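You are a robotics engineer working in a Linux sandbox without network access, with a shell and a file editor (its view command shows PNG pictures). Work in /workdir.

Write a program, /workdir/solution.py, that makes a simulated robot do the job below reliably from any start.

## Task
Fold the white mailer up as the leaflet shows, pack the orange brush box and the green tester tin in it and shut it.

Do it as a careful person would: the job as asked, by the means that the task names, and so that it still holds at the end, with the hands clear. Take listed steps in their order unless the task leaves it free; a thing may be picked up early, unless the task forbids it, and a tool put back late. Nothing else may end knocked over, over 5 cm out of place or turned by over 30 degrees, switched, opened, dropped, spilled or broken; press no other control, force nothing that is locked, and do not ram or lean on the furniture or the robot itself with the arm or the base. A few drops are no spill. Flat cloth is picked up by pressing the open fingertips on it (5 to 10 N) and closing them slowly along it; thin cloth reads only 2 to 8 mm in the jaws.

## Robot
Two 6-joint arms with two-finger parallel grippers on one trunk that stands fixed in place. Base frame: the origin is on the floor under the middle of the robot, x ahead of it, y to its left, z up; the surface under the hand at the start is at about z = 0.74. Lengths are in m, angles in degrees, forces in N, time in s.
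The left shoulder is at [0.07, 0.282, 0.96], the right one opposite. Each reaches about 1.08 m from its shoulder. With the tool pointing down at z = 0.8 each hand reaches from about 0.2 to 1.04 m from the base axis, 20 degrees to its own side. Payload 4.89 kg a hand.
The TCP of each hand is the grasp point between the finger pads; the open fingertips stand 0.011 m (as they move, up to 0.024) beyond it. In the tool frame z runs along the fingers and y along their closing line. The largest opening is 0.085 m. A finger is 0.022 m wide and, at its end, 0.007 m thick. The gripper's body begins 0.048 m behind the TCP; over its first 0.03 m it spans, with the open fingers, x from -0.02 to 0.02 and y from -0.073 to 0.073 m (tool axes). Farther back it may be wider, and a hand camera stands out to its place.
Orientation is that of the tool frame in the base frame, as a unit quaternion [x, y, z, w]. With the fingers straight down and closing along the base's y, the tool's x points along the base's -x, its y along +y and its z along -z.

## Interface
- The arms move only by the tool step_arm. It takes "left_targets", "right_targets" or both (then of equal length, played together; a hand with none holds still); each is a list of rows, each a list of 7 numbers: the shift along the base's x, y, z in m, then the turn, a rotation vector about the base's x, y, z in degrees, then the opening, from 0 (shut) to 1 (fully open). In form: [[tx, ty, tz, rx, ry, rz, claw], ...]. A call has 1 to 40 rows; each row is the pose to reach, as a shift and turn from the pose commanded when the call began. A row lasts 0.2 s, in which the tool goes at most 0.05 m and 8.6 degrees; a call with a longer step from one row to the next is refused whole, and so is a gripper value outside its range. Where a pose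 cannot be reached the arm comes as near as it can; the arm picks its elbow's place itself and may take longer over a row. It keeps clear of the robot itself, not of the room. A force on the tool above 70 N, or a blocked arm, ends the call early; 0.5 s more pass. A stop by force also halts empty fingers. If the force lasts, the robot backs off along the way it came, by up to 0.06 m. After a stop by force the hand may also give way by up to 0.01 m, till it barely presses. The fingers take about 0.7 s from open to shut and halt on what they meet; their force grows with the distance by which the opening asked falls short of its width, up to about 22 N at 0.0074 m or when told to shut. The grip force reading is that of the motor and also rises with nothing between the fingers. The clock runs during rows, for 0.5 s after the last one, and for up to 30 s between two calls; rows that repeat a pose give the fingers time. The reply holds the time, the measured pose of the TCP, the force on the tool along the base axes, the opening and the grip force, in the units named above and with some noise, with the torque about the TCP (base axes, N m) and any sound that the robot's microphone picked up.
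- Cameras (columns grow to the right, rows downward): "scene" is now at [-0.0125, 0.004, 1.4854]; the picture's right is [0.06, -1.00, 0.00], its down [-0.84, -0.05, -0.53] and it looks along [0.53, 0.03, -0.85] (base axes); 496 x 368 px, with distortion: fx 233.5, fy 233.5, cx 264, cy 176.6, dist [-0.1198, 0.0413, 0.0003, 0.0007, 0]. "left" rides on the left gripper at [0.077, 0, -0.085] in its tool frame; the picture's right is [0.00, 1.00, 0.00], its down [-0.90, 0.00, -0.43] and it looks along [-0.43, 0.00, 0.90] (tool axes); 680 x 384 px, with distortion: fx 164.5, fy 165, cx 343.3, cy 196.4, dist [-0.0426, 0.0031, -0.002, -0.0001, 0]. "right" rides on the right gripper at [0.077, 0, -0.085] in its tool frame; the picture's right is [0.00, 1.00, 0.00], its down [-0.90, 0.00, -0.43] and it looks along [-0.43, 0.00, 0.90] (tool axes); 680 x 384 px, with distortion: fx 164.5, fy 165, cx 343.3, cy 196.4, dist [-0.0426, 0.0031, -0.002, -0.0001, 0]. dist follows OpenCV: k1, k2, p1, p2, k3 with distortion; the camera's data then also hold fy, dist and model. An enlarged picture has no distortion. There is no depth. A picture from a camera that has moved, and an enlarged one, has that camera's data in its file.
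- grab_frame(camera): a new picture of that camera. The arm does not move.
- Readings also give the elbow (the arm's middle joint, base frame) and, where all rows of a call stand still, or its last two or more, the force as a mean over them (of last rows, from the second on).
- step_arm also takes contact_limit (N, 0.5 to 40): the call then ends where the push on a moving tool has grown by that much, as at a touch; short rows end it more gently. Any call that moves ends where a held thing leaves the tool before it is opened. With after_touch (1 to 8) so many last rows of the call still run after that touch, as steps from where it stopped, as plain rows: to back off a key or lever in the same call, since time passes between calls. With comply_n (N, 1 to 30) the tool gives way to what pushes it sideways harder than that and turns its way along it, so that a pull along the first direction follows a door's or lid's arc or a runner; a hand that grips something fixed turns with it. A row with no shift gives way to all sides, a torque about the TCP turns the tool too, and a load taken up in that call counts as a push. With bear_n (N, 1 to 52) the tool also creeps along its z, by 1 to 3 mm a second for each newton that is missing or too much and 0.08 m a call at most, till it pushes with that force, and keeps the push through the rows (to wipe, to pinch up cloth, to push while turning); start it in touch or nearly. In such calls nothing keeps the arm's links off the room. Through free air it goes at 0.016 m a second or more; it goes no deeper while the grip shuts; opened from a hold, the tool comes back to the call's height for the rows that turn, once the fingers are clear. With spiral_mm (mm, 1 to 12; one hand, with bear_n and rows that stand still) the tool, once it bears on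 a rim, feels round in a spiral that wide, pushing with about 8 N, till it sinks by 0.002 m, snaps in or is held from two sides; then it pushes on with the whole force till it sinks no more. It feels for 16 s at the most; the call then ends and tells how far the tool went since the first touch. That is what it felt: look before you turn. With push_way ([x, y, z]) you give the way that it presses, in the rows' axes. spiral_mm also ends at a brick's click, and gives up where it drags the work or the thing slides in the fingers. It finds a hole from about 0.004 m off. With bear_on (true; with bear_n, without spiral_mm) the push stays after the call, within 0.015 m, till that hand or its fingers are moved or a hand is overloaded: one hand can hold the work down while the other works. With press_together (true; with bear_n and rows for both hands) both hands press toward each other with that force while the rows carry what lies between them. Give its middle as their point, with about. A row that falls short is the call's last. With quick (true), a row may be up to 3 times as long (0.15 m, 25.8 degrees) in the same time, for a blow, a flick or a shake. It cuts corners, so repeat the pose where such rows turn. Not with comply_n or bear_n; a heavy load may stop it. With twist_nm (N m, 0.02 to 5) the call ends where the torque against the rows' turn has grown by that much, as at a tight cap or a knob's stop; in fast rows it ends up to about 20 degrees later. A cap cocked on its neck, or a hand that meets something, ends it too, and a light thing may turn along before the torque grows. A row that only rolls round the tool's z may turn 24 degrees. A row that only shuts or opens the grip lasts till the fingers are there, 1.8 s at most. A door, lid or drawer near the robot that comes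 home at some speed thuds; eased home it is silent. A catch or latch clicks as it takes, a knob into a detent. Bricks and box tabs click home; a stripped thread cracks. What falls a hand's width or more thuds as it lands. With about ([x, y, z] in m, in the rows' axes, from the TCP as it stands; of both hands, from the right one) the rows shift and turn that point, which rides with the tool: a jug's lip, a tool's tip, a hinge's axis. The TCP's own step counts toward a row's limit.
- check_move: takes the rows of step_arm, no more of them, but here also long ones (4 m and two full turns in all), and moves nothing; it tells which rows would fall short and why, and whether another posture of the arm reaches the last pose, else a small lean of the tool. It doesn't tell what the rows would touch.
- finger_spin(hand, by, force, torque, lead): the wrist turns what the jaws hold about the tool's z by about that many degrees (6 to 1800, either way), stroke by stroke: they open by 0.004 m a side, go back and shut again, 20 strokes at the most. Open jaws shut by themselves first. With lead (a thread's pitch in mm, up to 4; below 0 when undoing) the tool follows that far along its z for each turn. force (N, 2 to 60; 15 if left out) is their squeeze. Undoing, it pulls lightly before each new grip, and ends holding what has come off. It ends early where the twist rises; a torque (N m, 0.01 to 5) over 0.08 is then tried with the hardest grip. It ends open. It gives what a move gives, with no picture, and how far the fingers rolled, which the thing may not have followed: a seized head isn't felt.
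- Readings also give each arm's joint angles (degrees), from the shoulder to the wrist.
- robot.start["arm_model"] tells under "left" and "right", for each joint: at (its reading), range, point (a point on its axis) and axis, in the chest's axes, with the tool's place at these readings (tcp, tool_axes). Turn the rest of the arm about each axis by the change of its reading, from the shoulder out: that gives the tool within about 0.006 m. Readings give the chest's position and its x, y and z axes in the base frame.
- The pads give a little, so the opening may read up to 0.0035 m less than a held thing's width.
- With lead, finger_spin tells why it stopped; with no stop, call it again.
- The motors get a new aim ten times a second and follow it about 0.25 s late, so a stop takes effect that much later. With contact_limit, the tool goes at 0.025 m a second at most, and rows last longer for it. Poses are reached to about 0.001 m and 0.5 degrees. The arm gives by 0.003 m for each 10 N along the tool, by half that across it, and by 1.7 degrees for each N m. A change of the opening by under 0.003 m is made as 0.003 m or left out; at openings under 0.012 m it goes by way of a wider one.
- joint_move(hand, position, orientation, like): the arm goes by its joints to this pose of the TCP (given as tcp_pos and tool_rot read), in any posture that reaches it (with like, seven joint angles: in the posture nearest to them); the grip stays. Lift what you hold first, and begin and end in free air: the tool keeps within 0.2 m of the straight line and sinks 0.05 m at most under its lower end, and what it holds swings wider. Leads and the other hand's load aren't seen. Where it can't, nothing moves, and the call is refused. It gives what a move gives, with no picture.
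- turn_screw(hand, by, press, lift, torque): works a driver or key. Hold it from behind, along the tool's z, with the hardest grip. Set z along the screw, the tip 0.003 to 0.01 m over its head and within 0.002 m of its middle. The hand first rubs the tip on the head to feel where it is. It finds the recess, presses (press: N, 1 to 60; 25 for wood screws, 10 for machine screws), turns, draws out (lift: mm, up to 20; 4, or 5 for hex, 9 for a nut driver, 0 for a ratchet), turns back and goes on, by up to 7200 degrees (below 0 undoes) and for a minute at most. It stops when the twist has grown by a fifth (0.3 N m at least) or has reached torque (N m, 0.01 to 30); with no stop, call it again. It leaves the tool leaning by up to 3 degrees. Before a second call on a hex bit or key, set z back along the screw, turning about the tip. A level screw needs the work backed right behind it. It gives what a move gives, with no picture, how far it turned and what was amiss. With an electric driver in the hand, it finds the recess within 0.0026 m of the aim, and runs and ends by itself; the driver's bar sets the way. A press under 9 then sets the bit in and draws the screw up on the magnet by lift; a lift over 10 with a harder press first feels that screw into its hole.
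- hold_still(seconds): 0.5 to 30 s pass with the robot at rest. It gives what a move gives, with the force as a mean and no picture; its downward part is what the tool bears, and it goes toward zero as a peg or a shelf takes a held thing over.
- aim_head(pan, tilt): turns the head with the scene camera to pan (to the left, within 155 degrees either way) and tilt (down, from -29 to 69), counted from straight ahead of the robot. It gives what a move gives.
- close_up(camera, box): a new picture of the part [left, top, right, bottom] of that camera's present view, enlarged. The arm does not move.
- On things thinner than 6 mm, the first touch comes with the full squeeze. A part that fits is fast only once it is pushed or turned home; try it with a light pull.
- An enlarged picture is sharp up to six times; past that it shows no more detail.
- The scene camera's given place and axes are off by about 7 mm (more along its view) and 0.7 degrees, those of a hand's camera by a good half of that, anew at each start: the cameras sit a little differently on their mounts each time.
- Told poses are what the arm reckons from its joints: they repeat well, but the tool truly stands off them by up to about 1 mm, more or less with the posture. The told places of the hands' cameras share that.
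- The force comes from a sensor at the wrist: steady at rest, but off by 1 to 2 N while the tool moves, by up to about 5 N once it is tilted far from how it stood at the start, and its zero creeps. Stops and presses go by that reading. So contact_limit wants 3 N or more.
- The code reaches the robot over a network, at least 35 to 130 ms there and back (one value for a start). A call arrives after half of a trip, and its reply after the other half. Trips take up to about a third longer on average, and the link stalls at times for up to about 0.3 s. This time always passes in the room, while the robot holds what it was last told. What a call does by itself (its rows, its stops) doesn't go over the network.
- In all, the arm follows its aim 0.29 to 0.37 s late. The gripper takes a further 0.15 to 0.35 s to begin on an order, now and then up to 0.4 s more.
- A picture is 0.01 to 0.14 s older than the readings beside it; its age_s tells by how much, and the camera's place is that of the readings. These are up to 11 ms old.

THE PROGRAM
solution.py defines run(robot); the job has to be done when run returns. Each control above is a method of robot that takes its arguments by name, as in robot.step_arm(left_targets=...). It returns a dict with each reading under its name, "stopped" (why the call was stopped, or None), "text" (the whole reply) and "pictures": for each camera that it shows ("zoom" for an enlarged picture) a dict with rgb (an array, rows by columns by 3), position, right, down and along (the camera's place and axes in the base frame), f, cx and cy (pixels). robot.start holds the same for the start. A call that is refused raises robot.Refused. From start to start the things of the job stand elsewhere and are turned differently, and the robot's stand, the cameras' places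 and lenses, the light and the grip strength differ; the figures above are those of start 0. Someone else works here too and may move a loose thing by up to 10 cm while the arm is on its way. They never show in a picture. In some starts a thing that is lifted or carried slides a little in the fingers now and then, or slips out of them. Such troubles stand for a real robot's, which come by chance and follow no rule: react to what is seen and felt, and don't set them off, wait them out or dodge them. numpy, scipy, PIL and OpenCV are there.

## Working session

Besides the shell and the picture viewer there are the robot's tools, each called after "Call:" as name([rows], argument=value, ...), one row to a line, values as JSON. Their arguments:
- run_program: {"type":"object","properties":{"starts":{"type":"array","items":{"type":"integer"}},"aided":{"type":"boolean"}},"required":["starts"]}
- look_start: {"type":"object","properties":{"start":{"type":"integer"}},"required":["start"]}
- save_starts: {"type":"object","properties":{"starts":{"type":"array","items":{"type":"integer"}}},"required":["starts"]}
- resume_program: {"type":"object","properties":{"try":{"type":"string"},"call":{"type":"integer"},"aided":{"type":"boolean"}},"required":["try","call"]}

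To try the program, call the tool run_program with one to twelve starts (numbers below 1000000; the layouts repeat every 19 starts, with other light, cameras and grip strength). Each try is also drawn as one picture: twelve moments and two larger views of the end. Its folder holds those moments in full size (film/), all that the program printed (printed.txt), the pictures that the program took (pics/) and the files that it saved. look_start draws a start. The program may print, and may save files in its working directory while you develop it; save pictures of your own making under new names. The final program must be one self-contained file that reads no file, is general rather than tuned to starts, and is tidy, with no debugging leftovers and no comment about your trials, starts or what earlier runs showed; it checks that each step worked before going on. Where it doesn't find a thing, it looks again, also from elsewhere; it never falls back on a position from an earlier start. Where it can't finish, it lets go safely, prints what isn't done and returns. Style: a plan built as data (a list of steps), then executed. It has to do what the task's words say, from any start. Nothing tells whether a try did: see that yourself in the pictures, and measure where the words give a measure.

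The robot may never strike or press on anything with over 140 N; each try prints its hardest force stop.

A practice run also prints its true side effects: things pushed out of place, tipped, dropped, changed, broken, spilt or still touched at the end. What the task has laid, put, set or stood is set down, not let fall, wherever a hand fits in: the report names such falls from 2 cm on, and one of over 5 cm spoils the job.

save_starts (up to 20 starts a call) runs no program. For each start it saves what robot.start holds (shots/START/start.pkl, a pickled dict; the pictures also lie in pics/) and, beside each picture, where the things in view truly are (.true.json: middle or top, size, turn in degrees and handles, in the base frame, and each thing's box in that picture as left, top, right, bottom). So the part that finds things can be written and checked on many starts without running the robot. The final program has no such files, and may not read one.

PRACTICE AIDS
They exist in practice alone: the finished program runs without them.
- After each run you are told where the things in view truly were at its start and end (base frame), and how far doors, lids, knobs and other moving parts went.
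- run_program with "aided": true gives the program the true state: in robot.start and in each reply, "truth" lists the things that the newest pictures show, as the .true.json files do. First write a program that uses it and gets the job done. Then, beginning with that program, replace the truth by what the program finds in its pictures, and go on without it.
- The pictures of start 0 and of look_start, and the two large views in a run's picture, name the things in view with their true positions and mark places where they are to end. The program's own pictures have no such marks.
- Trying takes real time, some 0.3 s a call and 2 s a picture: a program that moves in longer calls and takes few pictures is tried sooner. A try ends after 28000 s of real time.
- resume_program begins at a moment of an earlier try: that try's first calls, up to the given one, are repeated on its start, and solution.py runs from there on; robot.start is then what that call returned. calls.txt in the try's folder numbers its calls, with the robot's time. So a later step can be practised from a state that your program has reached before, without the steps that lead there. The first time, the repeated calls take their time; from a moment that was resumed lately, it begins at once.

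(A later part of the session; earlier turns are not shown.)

```bash
cd /workdir/src; cat c_card.py d_view.py
```

```text
# ---------------------------------------------------------------- the mailer's shape

CARD = 1.6
Panel = namedtuple("Panel", "parent hinge outward outline")


def symmetric(half):
    return half + [(-u, v) for u, v in reversed(half)]


def cut_blank():
    """The panels of the flat blank, each after the one that it hangs on."""
    panels = {
        "floor": Panel(None, None, None, symmetric([(85.8, -53.5), (85.8, 53.5)])),
        "front": Panel("floor", (0, -53.5), (0, -1), symmetric(
            [(83.4, -53.5), (83.4, -106.7), (11, -106.7), (9, -100.4), (3.8, -96.4)])),
        "back": Panel("floor", (0, 53.5), (0, 1), symmetric([(83.4, 53.5), (83.4, 107.5)])),
        "lid": Panel("back", (0, 107.5), (0, 1), symmetric([(77.4, 107.5), (77.4, 212)])),
        "flap": Panel("lid", (0, 212), (0, 1), symmetric(
            [(72.8, 212), (72.8, 237.5), (71, 245), (67, 252), (60, 257), (51.5, 259)])),
    }
    ear = [(83.4, 55.3), (127.5, 55.3), (131.4, 59), (131.4, 89.2), (107.2, 103.4), (83.4, 105)]
    parts = (
        ("front ear", "front", 83.4, [(u, -v) for u, v in ear]),
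        ("back ear", "back", 83.4, ear),
        ("outer", "floor", 85.8, [(85.8, -54), (139.8, -54), (139.8, 54), (85.8, 54)]),
        ("top", "{} outer", 139.8, [(139.8, -51), (144.6, -51), (144.6, 51), (139.8, 51)]),
        ("inner", "{} top", 144.6, [(144.6, -51), (195.5, -48), (195.5, 48), (144.6, 51)]),
        ("wing", "lid", 77.4, [(77.4, 109.2), (84, 110.1), (92.2, 114), (99, 119.5), (106.7, 128),
                               (115.5, 140.8), (122.2, 152.6), (122.2, 190), (77.4, 206)]),
    )
    for hand, side in SIDE.items():
        for name, parent, hinge, outline in parts:
            panels[f"{hand} {name}"] = Panel(parent.format(hand), (side * hinge, 0), (side, 0),
                                             [(side * u, v) for u, v in outline])
    return panels


PANELS = cut_blank()
PANEL_MAP_CORNER = np.array([-210, -120])


def draw_panels():
    """The number of the panel at each point of the flat blank, at two cells a mm; -1 beside it."""
    cells = np.full((780, 840), -1, np.int32)
    for number, panel in enumerate(PANELS.values()):
        cv2.fillPoly(cells, [np.round(32 * (panel.outline - PANEL_MAP_CORNER)).astype(np.int32)], number, shift=4)
    return cells


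PANEL_MAP = draw_panels()


def panel_at(points):
    cells = np.round(2 * (points[..., :2] - PANEL_MAP_CORNER)).astype(int)
    return PANEL_MAP[np.clip(cells[..., 1], 0, 779), np.clip(cells[..., 0], 0, 839)]


def sample_outline(outline, spacing):
    """Points along a polygon, clear of its corners, and the outward direction at each."""
    corners = np.array(outline, float)
    sense = np.sign(cv2.contourArea(corners.astype(np.float32), oriented=True))
    points, outward = [], []
    for start, end in zip(corners, np.roll(corners, -1, 0)):
        count = round(np.linalg.norm(end - start) / spacing)
        along = unit(end - start)
        points += [[*(start + (end - start) * (i + 0.5) / count), 0] for i in range(count)]
        outward += [[sense * along[1], -sense * along[0], 0]] * count
    return np.array(points), np.array(outward)


def sample_rims():
    rims = [sample_outline(panel.outline, 6) for panel in PANELS.values()]
    points, outward = (np.vstack(part) for part in zip(*rims))
    owner = np.repeat(np.arange(len(rims)), [len(rim[0]) for rim in rims])
    return points, outward, owner, panel_at(points + outward) < 0


RIM_POINTS, RIM_OUTWARD, RIM_PANEL, RIM_CUT = sample_rims()


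def fold(angles):
    """The turn and the shift that take each panel's middle plane to its folded place."""
    placed = {"floor": (np.eye(3), CARD / 2 * Z)}
    for name, panel in list(PANELS.items())[1:]:
        turn, shift = placed[panel.parent]
        bend = rot([panel.outward[1], -panel.outward[0], 0], angles.get(name, 0))
        hinge = np.array([*panel.hinge, 0])
        placed[name] = (turn @ bend, turn @ (hinge - bend @ hinge) + shift)
    return tuple(np.array(part) for part in zip(*placed.values()))


# ---------------------------------------------------------------- pictures

class View:
    """A picture with its camera; fix is a shift and a turn of the camera along its own axes."""

    def __init__(self, picture, fix=np.zeros(6)):
        self.picture = picture
        self.rgb = np.asarray(picture["rgb"], np.float32)
        self.focus = np.array([picture["f"], picture.get("fy", picture["f"])])
        self.middle = np.array([picture["cx"], picture["cy"]]) - 0.5
        self.correct(fix)

    def correct(self, fix):
        axes = np.column_stack([self.picture[name] for name in ("right", "down", "along")])
        self.eye = 1000 * np.array(self.picture["position"]) + axes @ fix[:3]
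        self.axes = axes @ Rotation.from_rotvec(fix[3:], degrees=True).as_matrix()

    def project(self, points):
        """Pixels of points in the base frame; those out of the lens's field land far outside."""
        seen = (points - self.eye) @ self.axes
        flat = seen[..., :2] / np.maximum(seen[..., 2:], 1e-3)
        r2 = (flat ** 2).sum(-1, keepdims=True)
        if self.picture.get("dist") is not None:
            k1, k2, p1, p2, k3 = self.picture["dist"]
            flat = (flat * (1 + k1 * r2 + k2 * r2 ** 2 + k3 * r2 ** 3 + 2 * flat @ [[p2], [p1]]) + r2 * [p2, p1])
        return np.where(r2 < 6, self.middle + self.focus * flat, -1e4)

    def shows(self, pixels, margin=2):
        return ((pixels >= margin) & (pixels <= np.array(self.rgb.shape[1::-1]) - 1 - margin)).all(-1)

    def scale(self, points):
        """Pixels a mm at these points."""
        return self.focus[0] / np.linalg.norm(points - self.eye, axis=-1)


def sample(image, pixels):
    pixels = pixels.astype(np.float32)
    flat = pixels.reshape(len(pixels), -1, 2)
    values = cv2.remap(image, flat[..., 0], flat[..., 1], cv2.INTER_LINEAR, borderMode=cv2.BORDER_REPLICATE)
    return values.reshape(pixels.shape[:-1] + image.shape[2:])


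def whiteness(view, around):
    """About 1 on white card and 0 on the wood around that point, in light or in shadow."""
    steps = np.linspace(-240, 240, 49)
    pixels = view.project(around + np.array([[x, y, 0] for x in steps for y in steps]))
    red, _, blue = sample(view.rgb, pixels[view.shows(pixels)]).T
    wood = np.percentile(blue / (red + 1), 25)
    white = view.rgb[..., 2] - 0.85 * wood * view.rgb[..., 0]
    low, high = np.percentile(blue - 0.85 * wood * red, [25, 96])
    return ((white - low) / max(high - low, 10)).astype(np.float32)


Edges = namedtuple("Edges", "points along outward")


def edge_normals(view, edges):
    pixels = view.project(edges.points)
    along = unit(view.project(edges.points + edges.along) - pixels + 1e-9)
    normals = along[:, ::-1] * (1, -1)
    sense = np.sign(((view.project(edges.points + edges.outward) - pixels) * normals).sum(-1))
    return pixels, along, normals * sense[:, None]


def trace_edges(view, image, edges, span):
    """Seeks, within span mm across each edge, where the image drops outward.

    Gives the pixels found, the edges' normals in the picture and the heights of the drops.
    """
    pixels, along, normals = edge_normals(view, edges)
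    spans = np.maximum(span * view.scale(edges.points), 1.5)
    reach = math.ceil(spans.max()) + 3
    across = np.arange(-reach, reach + 0.25, 0.5)
    lines = pixels[:, None] + across[:, None] * normals[:, None]
    profile = np.mean([sample(image, lines + shift * along[:, None]) for shift in (-1.5, 0, 1.5)], 0)
    drop = -8 * ndimage.gaussian_filter1d(profile, 1.2, order=1)
    peaks = (drop >= np.roll(drop, 1, 1)) & (drop > np.roll(drop, -1, 1)) & (np.abs(across) <= spans[:, None])
    merit = np.where(peaks, np.sqrt(np.maximum(drop, 0)) * (1 - 0.5 * (across / spans[:, None]) ** 2), 0)
    best = np.clip(merit.argmax(1), 1, len(across) - 2)
    before, height, after = (drop[np.arange(len(best)), best + i] for i in (-1, 0, 1))
    offset = across[best] + 0.25 * np.clip((after - before) / np.maximum(2 * height - before - after, 1e-6), -1, 1)
    found = (merit.max(1) > 0) & view.shows(pixels, 4)
    return pixels + offset[:, None] * normals, normals, np.where(found, height, 0)


def settle(values, prior, spread, misfit):
    """A few robust Gauss-Newton steps; misfit gives residuals in units of their expected size."""
    values = np.array(values, float)
    for _ in range(3):
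        residual = misfit(values)
        slopes = np.column_stack([(misfit(values + 0.02 * step) - residual) / 0.02 for step in np.eye(len(values))])
        weighted = slopes.T / (1 + residual ** 2 / 4)
        values -= np.linalg.solve(weighted @ slopes + np.diag(spread ** -2.0),
                                  weighted @ residual + (values - prior) / spread ** 2)
    return values


def mailer_edges(frame, angles, eye, chosen=None):
    """The rims of the faces turned to the eye, and which of them have wood or a cut face beyond."""
    turns, shifts = fold(angles)
    eye = frame.from_base(eye)
    turn, normal = turns[RIM_PANEL], turns[RIM_PANEL, :, 2]
    points = np.einsum("nij,nj->ni", turn, RIM_POINTS) + shifts[RIM_PANEL]
    outward = np.einsum("nij,nj->ni", turn, RIM_OUTWARD)
    sight = unit(eye - points)
    facing = (normal * sight).sum(-1)
    points = points + CARD / 2 * np.sign(facing)[:, None] * normal
    along = np.cross(normal, outward)
    beyond = np.cross(along, sight) * np.sign(facing)[:, None]
    if chosen is None:
        def covered(probes, from_distance):
            start = np.einsum("pij,npi->npj", turns, probes[:, None] - shifts)
            way = np.einsum("pij,ni->npj", turns, sight)
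            distance = -start[..., 2] / np.where(np.abs(way[..., 2]) < 1e-6, 1e-6, way[..., 2])
            hit = panel_at(start + distance[..., None] * way) == np.arange(len(turns))
            return (hit & (distance > from_distance)).any(1)

        cut_face_shows = RIM_CUT & ((outward * sight).sum(-1) > 0.35)
        chosen = ((np.abs(facing) > 0.06) & ~covered(points - 1.5 * beyond, 1.5) & ~covered(points + beyond, 4)
                  & (cut_face_shows | ~(covered(points + 1.5 * beyond, -1e3) | covered(points + 4 * beyond, -1e3))))
    return Edges(frame.to_base(points[chosen]), along[chosen] @ frame.axes.T, beyond[chosen] @ frame.axes.T), chosen


class TopView:
    """A grid of square cells on a level plane; rows run along the base's x, columns along its y."""

    def __init__(self, middle, half, cell):
        self.cell = cell
        steps = np.arange(-half, half + cell / 2, cell)
        self.points = np.stack([*np.meshgrid(middle[0] + steps, middle[1] + steps, indexing="ij"),
                                np.full((len(steps),) * 2, middle[2])], -1)
        self.corner = self.points[0, 0]

    def draw(self, view, image):
        """The image laid on the plane, and where the view shows the plane."""
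        blur = 0.4 * self.cell * view.scale(self.points.mean((0, 1)))
        pixels = view.project(self.points)
        return sample(cv2.GaussianBlur(image, (0, 0), blur), pixels), view.shows(pixels)

    def cells(self, points):
        return (points[..., :2] - self.corner[:2]) / self.cell

    def read(self, image, points):
        cells = np.clip(np.round(self.cells(points)).astype(int), 0, len(image) - 1)
        return image[cells[..., 0], cells[..., 1]]


def search_mailer(view, white, frame, angles, reach, turn):
    """The few frames within reach and turn of this one where the mailer's outline matches best."""
    cell, half = 4, 68
    top = TopView(frame.origin, cell * (half + reach // cell), cell)
    image, shown = top.draw(view, white)
    contrast = (np.clip((image - cv2.GaussianBlur(image, (0, 0), 3)) / 0.12, -1, 1) * shown).astype(np.float32)
    scores, frames = [], []
    for yaw in frame.yaw + np.arange(-turn, turn + 1, 3):
        edges, _ = mailer_edges(Frame(*frame.origin[:2], yaw, frame.origin[2]), angles, view.eye)
        pattern = np.zeros((2 * half + 1,) * 2, np.float32)
        for sign in (-1, 1):
            rays = edges.points - sign * 6 * edges.outward - view.eye
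            flat = view.eye + rays * (frame.origin[2] - view.eye[2]) / rays[:, 2:] - frame.origin
            cells = np.clip(np.round(flat[:, :2] / cell).astype(int) + half, 0, 2 * half)
            np.add.at(pattern, (cells[:, 0], cells[:, 1]), sign / len(cells))
        match = cv2.matchTemplate(contrast, pattern, cv2.TM_CCORR)
        row, column = np.unravel_index(match.argmax(), match.shape)
        scores.append(match.max())
        frames.append(Frame(*top.points[row + half, column + half, :2], wrap(yaw + 90) - 90, frame.origin[2]))
    peaks = np.flatnonzero(scores == ndimage.maximum_filter1d(scores, 5))
    return [frames[i] for i in sorted(peaks, key=lambda i: -scores[i])[:3]]


EDGE_DROP = 0.12


def fit_mailer(view, white, frame, angles, loose, spans=(9, 5, 3, 2)):
    """Refines the frame, and the angles named in loose (with their spreads), on the edges."""
    def unpack(values):
        return Frame(*values[:3], frame.origin[2]), {**angles, **dict(zip(loose, values[3:]))}

    prior = np.array([*frame.place, *[angles.get(name, 0) for name in loose], 0])
    values, spread = prior, np.array([20, 20, 10, *loose.values(), 0.1])
    for span in spans:
        edges, chosen = mailer_edges(*unpack(values), view.eye)
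        found, normals, drop = trace_edges(view, white, edges, span)
        weight = np.clip(drop / EDGE_DROP - 1, 0, 1) / (0.15 * span * view.scale(edges.points))

        def misfit(trial):
            points = mailer_edges(*unpack(trial), view.eye, chosen)[0].points
            return weight * (((view.project(points) - found) * normals).sum(-1) + trial[-1])

        values = settle(values, prior, spread, misfit)
    return unpack(values)


def edge_support(view, white, frame, angles, span=2):
    """For each rim point: 1 where its edge is seen, -1 where it is missing, 0 where none is due."""
    edges, chosen = mailer_edges(frame, angles, view.eye)
    drop = trace_edges(view, white, edges, span)[2]
    support = np.zeros(len(chosen))
    support[chosen] = np.clip(drop / EDGE_DROP - 2, -1, 1) * view.shows(view.project(edges.points), 4)
    return support


def find_mailer(view, white, frame, angles, reach, turn):
    fits = [fit_mailer(view, white, start, angles, {})[0]
            for start in search_mailer(view, white, frame, angles, reach, turn)]
    return max(fits, key=lambda fit: edge_support(view, white, fit, angles).sum())


def calibrate(views, frame):
    """Finds how each camera sits on its mount from pictures (camera, view) of the flat blank."""
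    cameras = sorted({camera for camera, _ in views})
    whites = [whiteness(view, frame.to_base([0, 60, 0])) for _, view in views]
    prior = np.array([*frame.origin, frame.yaw] + [0] * 7 * len(cameras), float)
    spread = np.concatenate([[30, 30, 0.1, 5]] + [[8, 8, 12, 0.8, 0.8, 0.8, 0.3] if camera == "scene" else
                                                [4, 4, 6, 0.4, 0.4, 0.4, 0.3] for camera in cameras])

    def unpack(values):
        fixes = dict(zip(cameras, values[4:].reshape(-1, 7)))
        for camera, view in views:
            view.correct(fixes[camera][:6])
        return Frame(values[0], values[1], values[3], values[2]), fixes

    marks = []
    for (_, view), white in zip(views, whites):
        edges, chosen = mailer_edges(find_mailer(view, white, frame, {}, 28, 3), {}, view.eye)
        marks.append((chosen, *trace_edges(view, white, edges, 3)))

    def misfit(values):
        trial, fixes = unpack(values)
        residuals = []
        for (camera, view), (chosen, found, normals, drop) in zip(views, marks):
            pixels = view.project(trial.to_base(RIM_POINTS[chosen] + CARD * Z))
            gaps = ((pixels - found) * normals).sum(-1) + fixes[camera][6]
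            residuals.append(gaps * (drop > 2 * EDGE_DROP) / tolerance)
        return np.concatenate(residuals)

    values = prior
    for tolerance in (10, 2, 0.4, 0.3):
        values = settle(values, prior, spread, misfit)
    residuals = misfit(values)
    frame, fixes = unpack(values)
    return frame, {camera: fix[:6] for camera, fix in fixes.items()}, np.mean(np.abs(residuals[residuals != 0]) < 3)
```

```bash
cd /workdir/src; cat e_things.py f_table.py t_common.py
```

```text
# ---------------------------------------------------------------- the two things to pack

def wood_colour(view, around):
    steps = np.linspace(-150, 150, 31)
    pixels = view.project(around + np.array([[x, y, 0] for x in steps for y in steps]))
    colours = sample(view.rgb, pixels[view.shows(pixels)]) + 1
    warm = colours[colours[:, 2] < 0.78 * colours[:, 0]]
    return np.median(warm, 0) if len(warm) > 20 else np.array([1, 0.78, 0.55]) * np.median(colours[:, 0])


def disc(radius, cell, half):
    steps = cell * np.arange(-half, half + 1)
    return np.clip((radius - np.hypot(steps[:, None], steps)) / cell + 0.5, 0, 1)


def spread_over(image, mask):
    return cv2.filter2D(image.astype(np.float32), -1, (mask / mask.sum()).astype(np.float32))


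class Tin:
    """A low green cylinder with a white label on top."""

    name, length, width, height, label = "green tester tin", 54, 54, 17, 24.3
    outline = 27 * np.array([[cos(a), sin(a), 0] for a in range(0, 360, 30)])

    def tint(self, view, around):
        return view.rgb[..., 2] / (1.6 * wood_colour(view, around)[2])

    def match(self, view, top):
        """How well each cell fits as the middle of its top, and its yaw there."""
        around = top.points.mean((0, 1))
        wood, colours = wood_colour(view, around), top.draw(view, view.rgb)[0] + 4
        green = (np.clip((colours[..., 1] / colours[..., 0] * wood[0] / wood[1] - 1.15) / 0.15, 0, 1)
                 * np.clip((colours[..., 1] / colours[..., 2] - 1.1) / 0.15, 0, 1))
        white, shown = top.draw(view, self.tint(view, around))
        within = partial(disc, cell=top.cell, half=17)
        contrast = spread_over(white, within(22)) - 0.75 * spread_over(white, within(28) - within(24.5))
        return 2 * contrast * np.clip(spread_over(green, within(33)) / 0.1, 0, 1) * shown, np.full(white.shape, -90.0)

    def edges(self, frame, eye):
        outward = np.array([[cos(a), sin(a), 0] for a in range(0, 360, 8)])
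        return Edges(frame.origin + self.label * outward + self.height * Z, np.cross(Z, outward), outward)


class BrushBox:
    """A long orange carton with white print."""

    name, length, width, height = "orange brush box", 115, 34, 16
    corners = [(-57.5, -17), (57.5, -17), (57.5, 17), (-57.5, 17)]
    outline = np.array([[u, v, 0] for u in np.linspace(-57.5, 57.5, 7) for v in (-17, 17)])
    rim, outward = sample_outline(corners, 5)

    def tint(self, view, around):
        """How orange the picture is, with the print filled in."""
        red, green, _ = wood_colour(view, around)
        orange = (3.5 * (view.rgb[..., 0] / red - view.rgb[..., 1] / green)).astype(np.float32)
        size = 2 * math.ceil(9 * view.scale(around)) + 1
        return cv2.morphologyEx(np.clip(1.8 * cv2.GaussianBlur(orange, (0, 0), 0.7), 0, 1), cv2.MORPH_CLOSE,
                                cv2.getStructuringElement(cv2.MORPH_ELLIPSE, (size, size)))

    def match(self, view, top):
        """How well each cell fits as the middle of its top, and its yaw there."""
        orange, shown = top.draw(view, self.tint(view, top.points.mean((0, 1))))
        orange = orange * shown
        x, y = np.meshgrid(*[top.cell * np.arange(-40, 41)] * 2, indexing="ij")
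        yaws, scores = np.arange(-180, 0, 6.0), []
        for yaw in yaws:
            along, across = np.abs(x * cos(yaw) + y * sin(yaw)), np.abs(y * cos(yaw) - x * sin(yaw))
            ends = (along > 61) & (along < 76) & (across < 17)
            sides = (along < 55) & (across > 19) & (across < 32)
            scores.append(spread_over(orange, (along < 56) & (across < 16))
                          - 0.7 * spread_over(orange, ends) - 0.7 * spread_over(orange, sides))
        return np.max(scores, 0), yaws[np.argmax(scores, 0)]

    def edges(self, frame, eye):
        """Its silhouette: the foot of the sides that face the eye, the top rim of the others."""
        points, outward = frame.to_base(self.rim), self.outward @ frame.axes.T
        points[:, 2] += self.height * (((eye - points) * outward).sum(-1) < 0)
        return Edges(points, np.cross(Z, outward), outward)


TIN, BRUSH = Tin(), BrushBox()


def fit_thing(view, tint, thing, frame):
    """Refines the thing's frame on its edges; also gives the share of them that is seen."""
    def unpack(values):
        return Frame(*values[:3], frame.origin[2])

    values = prior = np.array([*frame.place, 0])
    for span in (10, 8, 4, 2.5):
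        edges = thing.edges(unpack(values), view.eye)
        found, normals, drop = trace_edges(view, tint, edges, span)
        weight = np.clip(drop / EDGE_DROP - 1, 0, 1) / (0.15 * span * view.scale(edges.points))

        def misfit(trial):
            points = thing.edges(unpack(trial), view.eye).points
            return weight * (((view.project(points) - found) * normals).sum(-1) + trial[-1])

        values = settle(values, prior, np.array([10, 10, 10, 0.5]), misfit)
    return unpack(values), np.mean(drop > 1.5 * EDGE_DROP)


def find_thing(view, thing, around, reach):
    """The thing's frame, if the view shows it within reach of that point on the table; else None."""
    top = TopView(around + thing.height * Z, reach + 80, 2)
    scores, yaws = thing.match(view, top)
    scores = scores * (np.linalg.norm((top.points - around)[..., :2], axis=-1) < reach)
    peaks = np.argwhere((scores == ndimage.maximum_filter(scores, 21)) & (scores > 0.15))
    best, best_merit = None, 0
    for row, column in sorted(peaks, key=lambda peak: -scores[tuple(peak)])[:3]:
        start = Frame(*top.points[row, column, :2], yaws[row, column], around[2])
        frame, seen = fit_thing(view, thing.tint(view, start.origin), thing, start)
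        if seen > 0.55 and seen * scores[row, column] > best_merit:
            best, best_merit = frame, seen * scores[row, column]
    return best


# ---------------------------------------------------------------- room on the table

FLAT_RIM = RIM_POINTS[RIM_CUT][::2]


def signed_distance(mask, cell):
    """Distance from the masked cells; below 0 inside them."""
    return cell * (ndimage.distance_transform_edt(~mask) - ndimage.distance_transform_edt(mask))


class Table:
    """A map of the table top around the flat blank: how far each cell is from things and edges."""

    def __init__(self, view, blank, things):
        self.top = top = TopView(np.array([520, -40, blank.origin[2]]), 560, 4)
        colours, shown = top.draw(view, view.rgb)
        ours = panel_at(blank.from_base(top.points)) >= 0
        for thing, frame in things.items():
            foot = frame.to_base(thing.outline)
            lid = view.eye + (foot - view.eye) * (1 + 1.3 * thing.height / (view.eye[2] - frame.origin[2]))
            ours |= self.hull(np.vstack([foot, lid]))
        beside = signed_distance(ours, top.cell)
        logs = cv2.GaussianBlur(np.log(colours + 6), (0, 0), 0.8)
        wood = self.bare_wood(logs, shown, beside)
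        self.on_table, far = self.bounds(logs, wood, shown & (beside > 14), blank.origin)
        blocked = far | ndimage.binary_erosion(self.on_table, iterations=3, border_value=1) & ~wood & (beside > 14)
        pieces, count = ndimage.label(ndimage.binary_opening(blocked, np.ones((5, 5))))
        sizes = ndimage.sum_labels(blocked, pieces, np.arange(count + 1))
        self.to_things = signed_distance((pieces > 0) & (sizes[pieces] > 60), top.cell)
        self.to_edge = -signed_distance(self.on_table, top.cell)

    def hull(self, points):
        mask = np.zeros(self.top.points.shape[:2], np.uint8)
        cv2.fillConvexPoly(mask, cv2.convexHull(np.round(self.top.cells(points)[:, ::-1]).astype(np.int32)), 1)
        return mask > 0

    @staticmethod
    def bare_wood(logs, shown, beside):
        """The cells that look like the wood by the blank and join it without a sharp edge between."""
        tones = np.dstack([logs[..., 1], logs[..., 0] - logs[..., 1], logs[..., 2] - logs[..., 1]])
        ring = (beside > 12) & (beside < 36) & shown
        off = tones - np.median(tones[ring], 0)
        steep = np.linalg.norm([np.gradient(logs[..., i], axis=axis) for i in range(3) for axis in (0, 1)], axis=0)
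        alike = (off[..., 0] > -0.7) & (off[..., 0] < 0.4) & (np.abs(off[..., 1]) < 0.1) & (np.abs(off[..., 2]) < 0.13)
        smooth = alike & shown & (steep < max(0.06, 3 * np.median(steep[ring])))
        pieces, count = ndimage.label(ndimage.binary_opening(smooth, np.ones((4, 4))))
        votes = np.bincount(pieces[ring & (np.abs(off[..., 0]) < 0.12)], minlength=count + 1)
        return ndimage.binary_dilation((pieces > 0) & (votes[pieces] > 0.02 * ring.sum()))

    def bounds(self, logs, wood, usable, middle):
        """The cells within the table's straight edges, and those beyond its far side."""
        top = self.top
        out, along = np.arange(60, 520, 4.0), np.arange(-420, 420, 4.0)

        def edge_lengths(heading):
            normal, side = rot(Z, heading).T[:2]
            line = middle + out[:, None, None] * normal + along[:, None] * side
            inner, outer = (sample(logs, top.cells(line + shift * normal)[..., ::-1]) for shift in (-7, 7))
            step = np.clip((np.linalg.norm(inner - outer, axis=-1) - 0.1) / 0.15, 0, 1)
            step = step * top.read(wood, line - 16 * normal) * top.read(usable, line + 7 * normal)
            return 4 * ndimage.grey_opening(ndimage.uniform_filter1d(step, 3), (1, 32)).sum(1)

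        lengths = {heading: edge_lengths(heading) for heading in range(65, 296)}
        square = max(range(65, 155), key=lambda first: sum(
            lengths[heading].max() ** 2 for heading in range(first, 296, 90)))
        offsets = top.points - middle
        within = np.ones(wood.shape, bool)
        for heading in range(square, 296, 90):
            if lengths[heading].max() > 120:
                first = np.argmax(lengths[heading] > 0.6 * lengths[heading].max())
                within &= offsets @ rot(Z, heading)[:, 0] < out[first + lengths[heading][first:first + 5].argmax()]
        far = np.zeros(wood.shape, bool)
        for heading in (square - 90, square - 180):
            if abs(heading) < 65:
                depth = offsets @ rot(Z, heading)[:, 0]
                far |= depth > np.percentile(depth[wood & within], 99.7)
        return within, far

    def clearance(self, points):
        """Room between points and whatever stands on the table; tall things lean back like the leaflet."""
        height = points[..., 2] - self.top.corner[2]
        return self.top.read(self.to_things, points) + np.maximum(height - 70, 0) / 2

    def support(self, points):
        return self.top.read(self.to_edge, points)

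import pickle,glob,time,json
from PIL import Image
for f in ('a_geo','b_arms','c_card','d_view','e_things','f_table'):
    try: exec(open('/workdir/src/%s.py'%f).read())
    except FileNotFoundError: pass
np.set_printoptions(precision=2,suppress=True,linewidth=200)
def true_frame(truth):
    T={t['name']:t for t in truth}; m=T['white mailer']; A=[[0,0]]; Bp=[m['centre'][:2]]
    ref={'front wall':(0,-53.5),'back wall':(0,53.5),'left outer wall':(-85.8,0),'right outer wall':(85.8,0)}
    ang=lambda n:T.get('white mailer '+n,{}).get('now')
    for n,k in (('left',-1),('right',1)):
        for w,kk in (('front',-1),('back',1)):
            a=ang(w+' wall')
            if a is not None: ref['%s %s ear'%(n,w)]=(k*83.4,kk*(53.5+27.5*cos(a)))
        a=ang(n+' outer wall')
        if a is not None: ref[n+' wall top']=(k*(85.8+54*cos(a)),0)
    if ang('back wall') is not None: ref['lid']=(0,53.5+54*cos(ang('back wall')))
    for n,p in ref.items():
        t=T.get('white mailer '+n)
        if t: A.append(p); Bp.append(t['pivot'][:2])
    A=np.array(A,float); Bp=np.array(Bp)*1000; a=A-A.mean(0); b=Bp-Bp.mean(0)
    yaw=m['yaw'] if len(A)<4 else math.degrees(math.atan2((a[:,0]*b[:,1]-a[:,1]*b[:,0]).sum(),(a*b).sum()))
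    c=Bp.mean(0)-rot(Z,yaw)[:2,:2]@A.mean(0)
    return Frame(c[0],c[1],yaw,740)
def data(run='044'): return {int(d.split('start')[1]):pickle.load(open(glob.glob(d+'/**/data.pkl',recursive=True)[0],'rb')) for d in sorted(glob.glob('/workdir/runs/%s_*'%run))}
def tile(ims,cols,name='m'):
    h=max(i.shape[0] for i in ims); w=max(i.shape[1] for i in ims); M=np.zeros((h*-(-len(ims)//cols),w*cols,3),np.uint8)
    for k,i in enumerate(ims):
        if i.ndim==2: i=np.dstack([np.clip(i*255,0,255)]*3)
        M[h*(k//cols):h*(k//cols)+i.shape[0],w*(k%cols):w*(k%cols)+i.shape[1]]=i
    Image.fromarray(M).save('/workdir/pics/%s.png'%name)
def overlay(view,frame,angles,white=None,k=1):
    im=cv2.resize(view.rgb,None,fx=k,fy=k,interpolation=cv2.INTER_CUBIC).clip(0,255).astype(np.uint8)
    e,ch=mailer_edges(frame,angles,view.eye); s=edge_support(view,white,frame,angles)[ch] if white is not None else np.ones(len(e.points))
    for p,q in zip(view.project(e.points),s): cv2.circle(im,tuple(np.round(((p+.5)*k-.5)*16).astype(int).tolist()),16,(0,0,255) if q>0 else (255,0,0),-1,cv2.LINE_AA,4)
    return im
def shots():
    for s in sorted(int(d.split('/')[-1]) for d in glob.glob('/workdir/shots/*')):
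        S=pickle.load(open('/workdir/shots/%d/start.pkl'%s,'rb'))
        T={t['name']:t for c in ('left','right','scene') for t in json.load(open('/workdir/shots/%d/pics/000_%s.true.json'%(s,c)))['things']}
        yield s,S,T
```

```bash
cd /workdir/dev; ls -la; cat lib1.py; cat st1.py
```

```text
total 4908
drwxr-xr-x 2 agent agent    4096 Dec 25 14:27 .
drwxr-xr-x 9 agent agent    4096 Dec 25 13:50 ..
-rw-r--r-- 1 agent agent    2607 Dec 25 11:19 arm.py
-rw-r--r-- 1 agent agent 4870928 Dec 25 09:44 blank.npy
-rwxr-xr-x 1 agent agent     164 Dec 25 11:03 calls.sh
-rw-r--r-- 1 agent agent    2531 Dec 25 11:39 coll.py
-rw-r--r-- 1 agent agent    1062 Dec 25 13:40 e.py
-rw-r--r-- 1 agent agent    1166 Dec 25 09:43 e1.py
-rw-r--r-- 1 agent agent    1380 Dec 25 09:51 e2.py
-rw-r--r-- 1 agent agent    1137 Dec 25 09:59 e3.py
-rw-r--r-- 1 agent agent    1357 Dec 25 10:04 e4.py
-rw-r--r-- 1 agent agent     816 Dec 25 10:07 e5.py
-rw-r--r-- 1 agent agent     672 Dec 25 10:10 e6.py
-rw-r--r-- 1 agent agent     929 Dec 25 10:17 e7.py
-rw-r--r-- 1 agent agent     394 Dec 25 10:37 e8.py
-rw-r--r-- 1 agent agent      81 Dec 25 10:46 e9.py
-rw-r--r-- 1 agent agent     917 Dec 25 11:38 hand.py
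-rw-r--r-- 1 agent agent   12769 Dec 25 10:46 lib0.py
-rw-r--r-- 1 agent agent   10446 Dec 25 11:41 lib1.py
-rwxr-xr-x 1 agent agent      93 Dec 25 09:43 mk.sh
-rw-r--r-- 1 agent agent    1478 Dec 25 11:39 model.py
-rw-r--r-- 1 agent agent    1020 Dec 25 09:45 mont.py
-rw-r--r-- 1 agent agent     227 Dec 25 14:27 q.py
-rw-r--r-- 1 agent agent    1066 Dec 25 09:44 rect.py
-rw-r--r-- 1 agent agent    3072 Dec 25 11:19 st1.py
-rw-r--r-- 1 agent agent    4277 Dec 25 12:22 st2.py
-rw-r--r-- 1 agent agent    1881 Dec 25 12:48 st3.py
-rw-r--r-- 1 agent agent    1892 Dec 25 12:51 st4.py
-rw-r--r-- 1 agent agent    3157 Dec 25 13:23 st5.py
-rw-r--r-- 1 agent agent     615 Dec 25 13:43 sv.py
-rw-r--r-- 1 agent agent     409 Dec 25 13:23 t1.py
-rw-r--r-- 1 agent agent    1096 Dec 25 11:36 top.py
import math, time
import numpy as np
import cv2
from scipy.spatial.transform import Rotation as Rot, Slerp
np.set_printoptions(precision=1, suppress=True, linewidth=200)
MM=0.001
def unit(v):
    v=np.asarray(v,float); return v/np.linalg.norm(v)
def rot(axis,deg): return Rot.from_rotvec(unit(axis)*math.radians(deg)).as_matrix()
def axes(z,x):
    z=unit(z); x=np.asarray(x,float); x=unit(x-z*(x@z)); return np.column_stack([x,np.cross(z,x),z])
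def reach(w):
    """fingertip beyond TCP in mm for opening w mm"""
    return 11+math.sqrt(57.5**2-(w/2-5.7)**2)-44.0
class Pose:
    """tip centre (mm, box frame), tool axes (box frame), opening mm"""
    def __init__(s,p,R,w=0.0): s.p=np.array(p,float); s.R=np.array(R,float); s.w=float(w)
    def by(s,d=(0,0,0),w=None): return Pose(s.p+np.array(d,float),s.R,s.w if w is None else w)
    def back(s,d): return s.by(-d*s.R[:,2])
    def turned(s,axis,deg,about=None):
        Q=rot(axis,deg); c=s.p if about is None else np.array(about,float)
        return Pose(c+Q@(s.p-c),Q@s.R,s.w)
class Rig:
    def __init__(s,robot):
        s.r=robot; s.last=robot.start; s.cmd={}; s.truth={}
        s.o=np.zeros(3); s.B=np.eye(3)
        s.note(robot.start)
        for h in ('left','right'): s.sync(h); 
        s.scene=(robot.start.get('pictures') or {}).get('scene')
        if s.scene is None or 'white mailer' not in s.truth: s.scene=s.note(robot.grab_frame(camera='scene'))['pictures']['scene']
    def note(s,r):
        if 'left_tcp_pos' in r: s.last=r
        for l in r.get('text','').split('\n'):
            if any(w in l for w in ('sound','heard','click','leant','out of reach','thud')): print('  !',l[:150])
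        for t in (r.get('truth') or []):
            if isinstance(t,dict): s.truth[t['name']]=dict(t,t=r.get('time'))
        return r
    def sync(s,h,w=None):
        r=s.last
        s.cmd[h]=(np.array(r[h+'_tcp_pos'])*1000,Rot.from_quat(r[h+'_tool_rot']).as_matrix(),min(85,r[h+'_opening']*1000) if w is None else w)
    def frame(s,x,y,yaw,z=740.0):
        s.o=np.array([x,y,z]); s.B=rot([0,0,1],yaw)
    def world(s,P):
        R=s.B@P.R; return (s.o+s.B@P.p-R[:,2]*reach(P.w),R,P.w)
    def local(s,c):
        p,R,w=c; return Pose(s.B.T@(p+R[:,2]*reach(w)-s.o),s.B.T@R,w)
    def at(s,h): return s.local(s.cmd[h])
    def meas(s,h):
        r=s.last
        return s.local((np.array(r[h+'_tcp_pos'])*1000,Rot.from_quat(r[h+'_tool_rot']).as_matrix(),r[h+'_opening']*1000))
    def force(s,h): return s.B.T@np.array(s.last[h+'_force'])
    def rows(s,paths,step,turn):
        n=max(len(p) for p in paths.values()); out={h:[] for h in paths}; cur={h:s.at(h) for h in paths}
        for i in range(n):
            nxt={h:paths[h][min(i,len(paths[h])-1)] for h in paths}
            k=1
            for h in paths:
                a,b=s.world(cur[h]),s.world(nxt[h])
                ang=math.degrees(Rot.from_matrix(b[1]@a[1].T).magnitude())
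                k=max(k,math.ceil(max(np.linalg.norm(b[0]-a[0]),np.linalg.norm(cur[h].p-nxt[h].p))/step-1e-6),math.ceil(ang/turn-1e-6))
            for h in paths:
                a,b=cur[h],nxt[h]; rv=Rot.from_matrix(b.R@a.R.T).as_rotvec()
                for j in range(1,k+1):
                    f=j/k
                    out[h].append(s.world(Pose(a.p+(b.p-a.p)*f,Rot.from_rotvec(rv*f).as_matrix()@a.R,a.w+(b.w-a.w)*f)))
            cur=nxt
        return out
    def rel(s,h,rows):
        p0,R0,_=s.cmd[h]
        return [[*map(float,(p-p0)/1000),*map(float,np.degrees(Rot.from_matrix(R@R0.T).as_rotvec())),float(min(1,max(0,w/85)))] for p,R,w in rows]
    def go(s,left=None,right=None,step=30,turn=8,**kw):
        paths={h:(p if isinstance(p,list) else [p]) for h,p in (('left',left),('right',right)) if p is not None}
        out=s.rows(paths,step,turn); n=len(next(iter(out.values()))); i=0
        for h in out:
            for p,R,w in out[h]:
                pts=np.array([[x,y,z] for x in (57,99) for y in (-22,22) for z in (-105,-65)]+[[x,y,-65] for x in (-20,20) for y in (-70,70)])
                assert (p+pts@R.T)[:,2].min()>745,'table'
        while i<n:
            m=min(40,n-i)
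            for h in out:
                while max(np.linalg.norm(r[3:6]) for r in s.rel(h,out[h][i:i+m]))>150: m-=1
            r=s.note(s.r.step_arm(**{h+'_targets':s.rel(h,out[h][i:i+m]) for h in out},**kw))
            for h in out: s.cmd[h]=out[h][i+m-1]
            if r['stopped'] or 'bear_n' in kw:
                for h in out: s.sync(h,s.cmd[h][2])
                if r['stopped']:
                    if 'as much as was asked' not in r['stopped'] and 'held thing' not in r['stopped']: print('  STOPPED:',r['stopped'][:110])
                    return r
            else:
                for h in out:
                    e=np.linalg.norm(np.array(r[h+'_tcp_pos'])*1000-s.cmd[h][0])
                    if e>5: print('  OFF',h,round(e,1)); s.sync(h,s.cmd[h][2])
            i+=m
        return r
    def check(s,left=None,right=None):
        paths={h:(p if isinstance(p,list) else [p]) for h,p in (('left',left),('right',right)) if p is not None}
        out=s.rows(paths,1e9,90)
        return s.r.check_move(**{h+'_targets':s.rel(h,out[h]) for h in out})['text']
    def project(s,cam,p):
        q=(s.o+np.asarray(p,float)@s.B.T)/1000-cam['position']
        x,y,z=q@cam['right'],q@cam['down'],q@cam['along']; x=x/z; y=y/z
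        if cam.get('dist') is not None:
            k1,k2,p1,p2,k3=cam['dist']; r2=x*x+y*y; f=1+k1*r2+k2*r2*r2+k3*r2**3
            x,y=x*f+2*p1*x*y+p2*(r2+2*x*x),y*f+p1*(r2+2*y*y)+2*p2*x*y
        return np.stack([cam['cx']+cam['f']*x,cam['cy']+cam.get('fy',cam['f'])*y],-1)
    def snap(s,c=(0,30,30),size=200,tag=''):
        cam=s.scene
        u,v=s.project(cam,c); d=np.linalg.norm((s.o+s.B@np.array(c,float))/1000-cam['position']); hw=size/1000/d*cam['f']
        r=s.note(s.r.close_up(camera='scene',box=[int(max(0,u-hw)),int(max(0,v-hw*.74)),int(min(496,u+hw)),int(min(368,v+hw*.74))]))
        s.report(tag,r); return r
    def grab(s,cam,tag=''):
        r=s.note(s.r.grab_frame(camera=cam)); s.report(tag,r); return r
    def report(s,tag,r):
        tr=r.get('truth') or []
        o=[]
        for t in tr:
            if t['name']=='white mailer':
                o.insert(0,'BOX %s yaw %.0f tilt %s'%(','.join('%.0f'%x for x in s.B.T@(np.array(t['centre'])*1000-s.o)),t['yaw'],t['tilt']))
            elif 'now' in t and abs(t['now'])>1.4 and 'mailer' in t['name']: o.append('%s %.0f'%(t['name'][13:].replace('right ','R').replace('left ','L').replace(' wall','').replace('lid wing','wing'),t['now']))
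        print('[%s]'%tag,'; '.join(o))
    def state(s,tag='',hands='lr'):
        f=lambda v:','.join('%.1f'%x for x in v)
        print(' ',tag,' | '.join('%s %s w%.0f F%s'%(h[0].upper(),f(s.meas(h).p),s.last[h+'_opening']*1000,f(s.force(h))) for h in ('left','right') if h[0] in hands))
    def true_frame(s,quiet=True):
        m=s.truth['white mailer']; A=[[0,0]]; Bp=[m['centre'][:2]]
        ref={'front wall':(0,-53.5),'back wall':(0,53.5),'left outer wall':(-85.8,0),'right outer wall':(85.8,0)}
        ang=lambda n:(lambda t:t['now'] if t and t['t']==m['t'] else None)(s.truth.get('white mailer '+n))
        for n,k in (('left',-1),('right',1)):
            for w,kk in (('front',-1),('back',1)):
                a=ang(w+' wall')
                if a is not None: ref['%s %s ear'%(n,w)]=(k*83.4,kk*(53.5+27.5*math.cos(math.radians(a))))
            a=ang(n+' outer wall')
            if a is not None: ref[n+' wall top']=(k*(85.8+54*math.cos(math.radians(a))),0)
        for n,p in ref.items():
            t=s.truth.get('white mailer '+n)
            if t and t['t']==m['t']: A.append(p); Bp.append(t['pivot'][:2])
        A=np.array(A,float); Bp=np.array(Bp)*1000; a=A-A.mean(0); b=Bp-Bp.mean(0)
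        yaw=m['yaw'] if len(A)<4 else math.degrees(math.atan2((a[:,0]*b[:,1]-a[:,1]*b[:,0]).sum(),(a*b).sum()))
        c=Bp.mean(0)-rot([0,0,1],yaw)[:2,:2]@A.mean(0)
        s.frame(c[0],c[1],yaw)
        if not quiet: print('frame',c,round(yaw,1))
def lean(az,tilt,roll=0):
    """tool whose body leans toward azimuth az by tilt; roll 0: closing line level, camera on the lean side"""
    d=np.array([math.cos(math.radians(az)),math.sin(math.radians(az)),0]); t=math.radians(tilt)
    z=-(d*math.sin(t)+np.array([0,0,math.cos(t)])); x=d*math.cos(t)-np.array([0,0,math.sin(t)])
    return axes(z,x)@rot([0,0,1],roll)
def low(P):
    """height of tip centre above lowest tip corner"""
    return abs(P.R[2,0])*11+abs(P.R[2,1])*(P.w/2+7)
def hold(g,h,u,v,R,w,F,via=70):
    H=Pose([u,v,0],R,w); H=H.by([0,0,1.7+low(H)])
    a=g.at(h)
    g.go(**{h:a.by([0,0,6])}); a=g.at(h)
    g.go(**{h:[a.by([0,0,max(0,via-a.p[2])]),H.by([0,0,via]),H.by([0,0,3])]})
    g.go(**{h:[g.at(h)]*8},bear_n=F,bear_on=True,push_way=[0,0,-1])
def edge_lift(g,h,e,n,L,N,A,step=3,via=50,R=None,bend=1.0,chunks=None):
    """e: edge point (u,v); n: outward normal azimuth; L lever"""
    d=np.array([math.cos(math.radians(n)),math.sin(math.radians(n)),0])
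    R=lean(n,0) if R is None else R
    P=Pose(np.array([e[0],e[1],0])+d*(11+3),R,0); a=g.at(h)
    g.go(**{h:[a.by([0,0,max(0,via-a.p[2])],0),P.by([0,0,via]),P.by([0,0,4])]})
    g.go(**{h:P.by([0,0,-4])},step=1,contact_limit=3)
    W=list(-g.B@d)
    g.go(**{h:[g.at(h).by([0,0,0.3])]*7},bear_n=4,push_way=W)
    if N>5: g.go(**{h:[g.at(h)]*7},bear_n=N,push_way=W)
    P=g.at(h)
    path=[P.by(-d*bend*(L-math.sqrt(L*L-z*z))+[0,0,z]) for z in np.arange(step,L*math.sin(math.radians(A))+step/2,step)]
    if chunks is None: g.go(**{h:path},bear_n=N,push_way=W); g.state('lifted',h[0]); return
    prev=P
    for a,b in zip(chunks[:-1],chunks[1:]):
        off=g.at(h).p-prev.p; off[2]=0
        g.go(**{h:[q.by(off) for q in path[a:b]]},bear_n=N,push_way=W); g.state('lifted',h[0]); prev=path[b-1]
        g.snap((e[0]/2,e[1]/2,0),200,'')

OTHER={'left':'right','right':'left'}
SIDE={'left':-1,'right':1}
def mir(P,k):
    """pose for side k (+1 right as given, -1 mirrored); camera side is mirrored too"""
    if k>0: return P
    M=np.diag([-1.,1,1]); return Pose(M@P.p,M@P.R@np.diag([1.,-1,1]),P.w)
def tool(tu=0,tv=0,cam=-90):
    """tool leaning toward +u by tu, then toward +v by tv; camera azimuth cam"""
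    return rot([1,0,0],-tv)@rot([0,1,0],tu)@lean(cam,0)
def clear(g,h,z=120):
    a=g.at(h)
    if a.p[2]<z:
        r=g.go(**{h:a.by([0,0,z-a.p[2]])})
        if r['stopped']: a=g.at(h); g.go(**{h:a.by([0,0,z-a.p[2]])})
def leave(g,h,d):
    """move by d; repeat if the call was cut short"""
    T=g.at(h).by(d)
    for _ in range(3):
        if not g.go(**{h:T})['stopped']: break
def press(g,h,u,v,R,w,F,via=70,z0=3):
    H=Pose([u,v,0],R,w); H=H.by([0,0,1.7+low(H)]); a=g.at(h)
    g.go(**{h:[a.by([0,0,max(0,via-a.p[2])]),H.by([0,0,max(via,a.p[2])]),H.by([0,0,25])]})
    g.go(**{h:H.by([0,0,z0])},step=8)
    g.go(**{h:[g.at(h)]*8},bear_n=F,bear_on=True,push_way=[0,0,-1])
def front_wall(g):
    press(g,'left',-5,28,lean(120,35),50,35)
    U=25
    edge_lift(g,'right',(U,-106.7),-90,53,11,30,step=2)
    P=g.at('right'); W=list(g.B@[0,1,0])
    g.go(right=[P.by([0,-14,0]),Pose([U,-124,12],P.R),Pose([U,-121,1.5],P.R)],step=8)
    g.go(right=[g.at('right')]*7,bear_n=4,push_way=W); P=g.at('right')
    g.go(right=[P.by([0,53*(math.cos(.2)-math.cos(t)),53*(math.sin(t)-math.sin(.2))]) for t in np.radians(np.arange(14,47,2.5))],bear_n=5,push_way=W)
    P=g.at('right')
    g.go(right=[Pose([U,-60,28],P.R),Pose([U,-34,28],P.R),Pose([U,-27.5,24],P.R)],step=4); g.r.hold_still(seconds=10)
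    g.snap((0,-30,0),150,'over')
    g.go(right=[Pose([U,-34,30],P.R),Pose([U,-85,45],P.R)],step=10)
    clear(g,'right'); leave(g,'left',[0,0,15])
    g.snap((0,-30,0),150,'rest'); g.true_frame()
def wall_grip(h,ang=90,u=35,w=0,tu=25):
    P=Pose([u,-53.5,22],tool(tu,0,0),w).turned([1,0,0],90-ang,[0,-53.5,0.8])
    return mir(P,SIDE[h])
def grip_front(g,h,ang=85):
    P=wall_grip(h,ang,w=30)
    clear(g,h,110); g.go(**{h:[P.by([0,0,90]),P]},step=20)
    g.go(**{h:[P.by(w=0)]*4}); g.state('grip',h[0])
def ungrip(g,h,z=90):
    g.go(**{h:[g.at(h).by(w=30)]*3}); leave(g,h,[0,0,z-g.at(h).p[2]])
WEDGE=lean(0,65,180)
def back_wall(g):
    V=225
    g.go(right=Pose([125,V,120],WEDGE))
    grip_front(g,'left'); P=g.at('left')
    Q=P.turned([0,1,0],-14,[-197,0,0])
    g.go(left=Q,step=4,turn=2)
    g.go(right=[Pose([140,V+10,40],WEDGE),Pose([130,V+10,12],WEDGE),Pose([45,V,12],WEDGE)],step=10); g.snap((0,60,0),250,'under')
    g.go(left=P,step=4,turn=2)
    ungrip(g,'left'); g.snap((0,60,0),250,'let go')
    press(g,'left',-20,-8,tool(0,-12,-90),70,20,via=90); g.snap((0,60,0),250,'pressed')
    def at(a):
        t=math.radians(a); r=170; n=np.array([-math.sin(t),math.cos(t)]); off=abs(n[1])*10+abs(n[0])*7.5+max(0,n[1])*13
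        return Pose([45,53.5+r*math.cos(t)-n[0]*off,r*math.sin(t)-n[1]*off],WEDGE)
    for A in ((15,30,45),(60,75,90,100)):
        g.go(right=[at(a) for a in A],step=8); g.state('a','r'); g.snap((0,60,60),250,'%d'%A[-1])
    g.go(right=[at(a) for a in (80,60,40,30)],step=15)
    leave(g,'left',[0,0,70]); g.snap((0,60,60),250,'rest'); g.true_frame()
    press(g,'left',-170,0,lean(180,30),60,25,via=90)
    for A in ((45,60,80,100,120,135),(145,),(150,)):
        g.go(right=[at(a) for a in A],step=8); g.state('a','r'); g.snap((0,0,60),250,'%d'%A[-1])
    g.r.hold_still(seconds=10)
    g.go(right=[at(a) for a in (135,120,100,80,65)],step=15); g.go(right=g.at('right').by([120,0,0]))
    leave(g,'left',[0,0,70]); g.snap((0,30,60),250,'rest'); g.true_frame()
```

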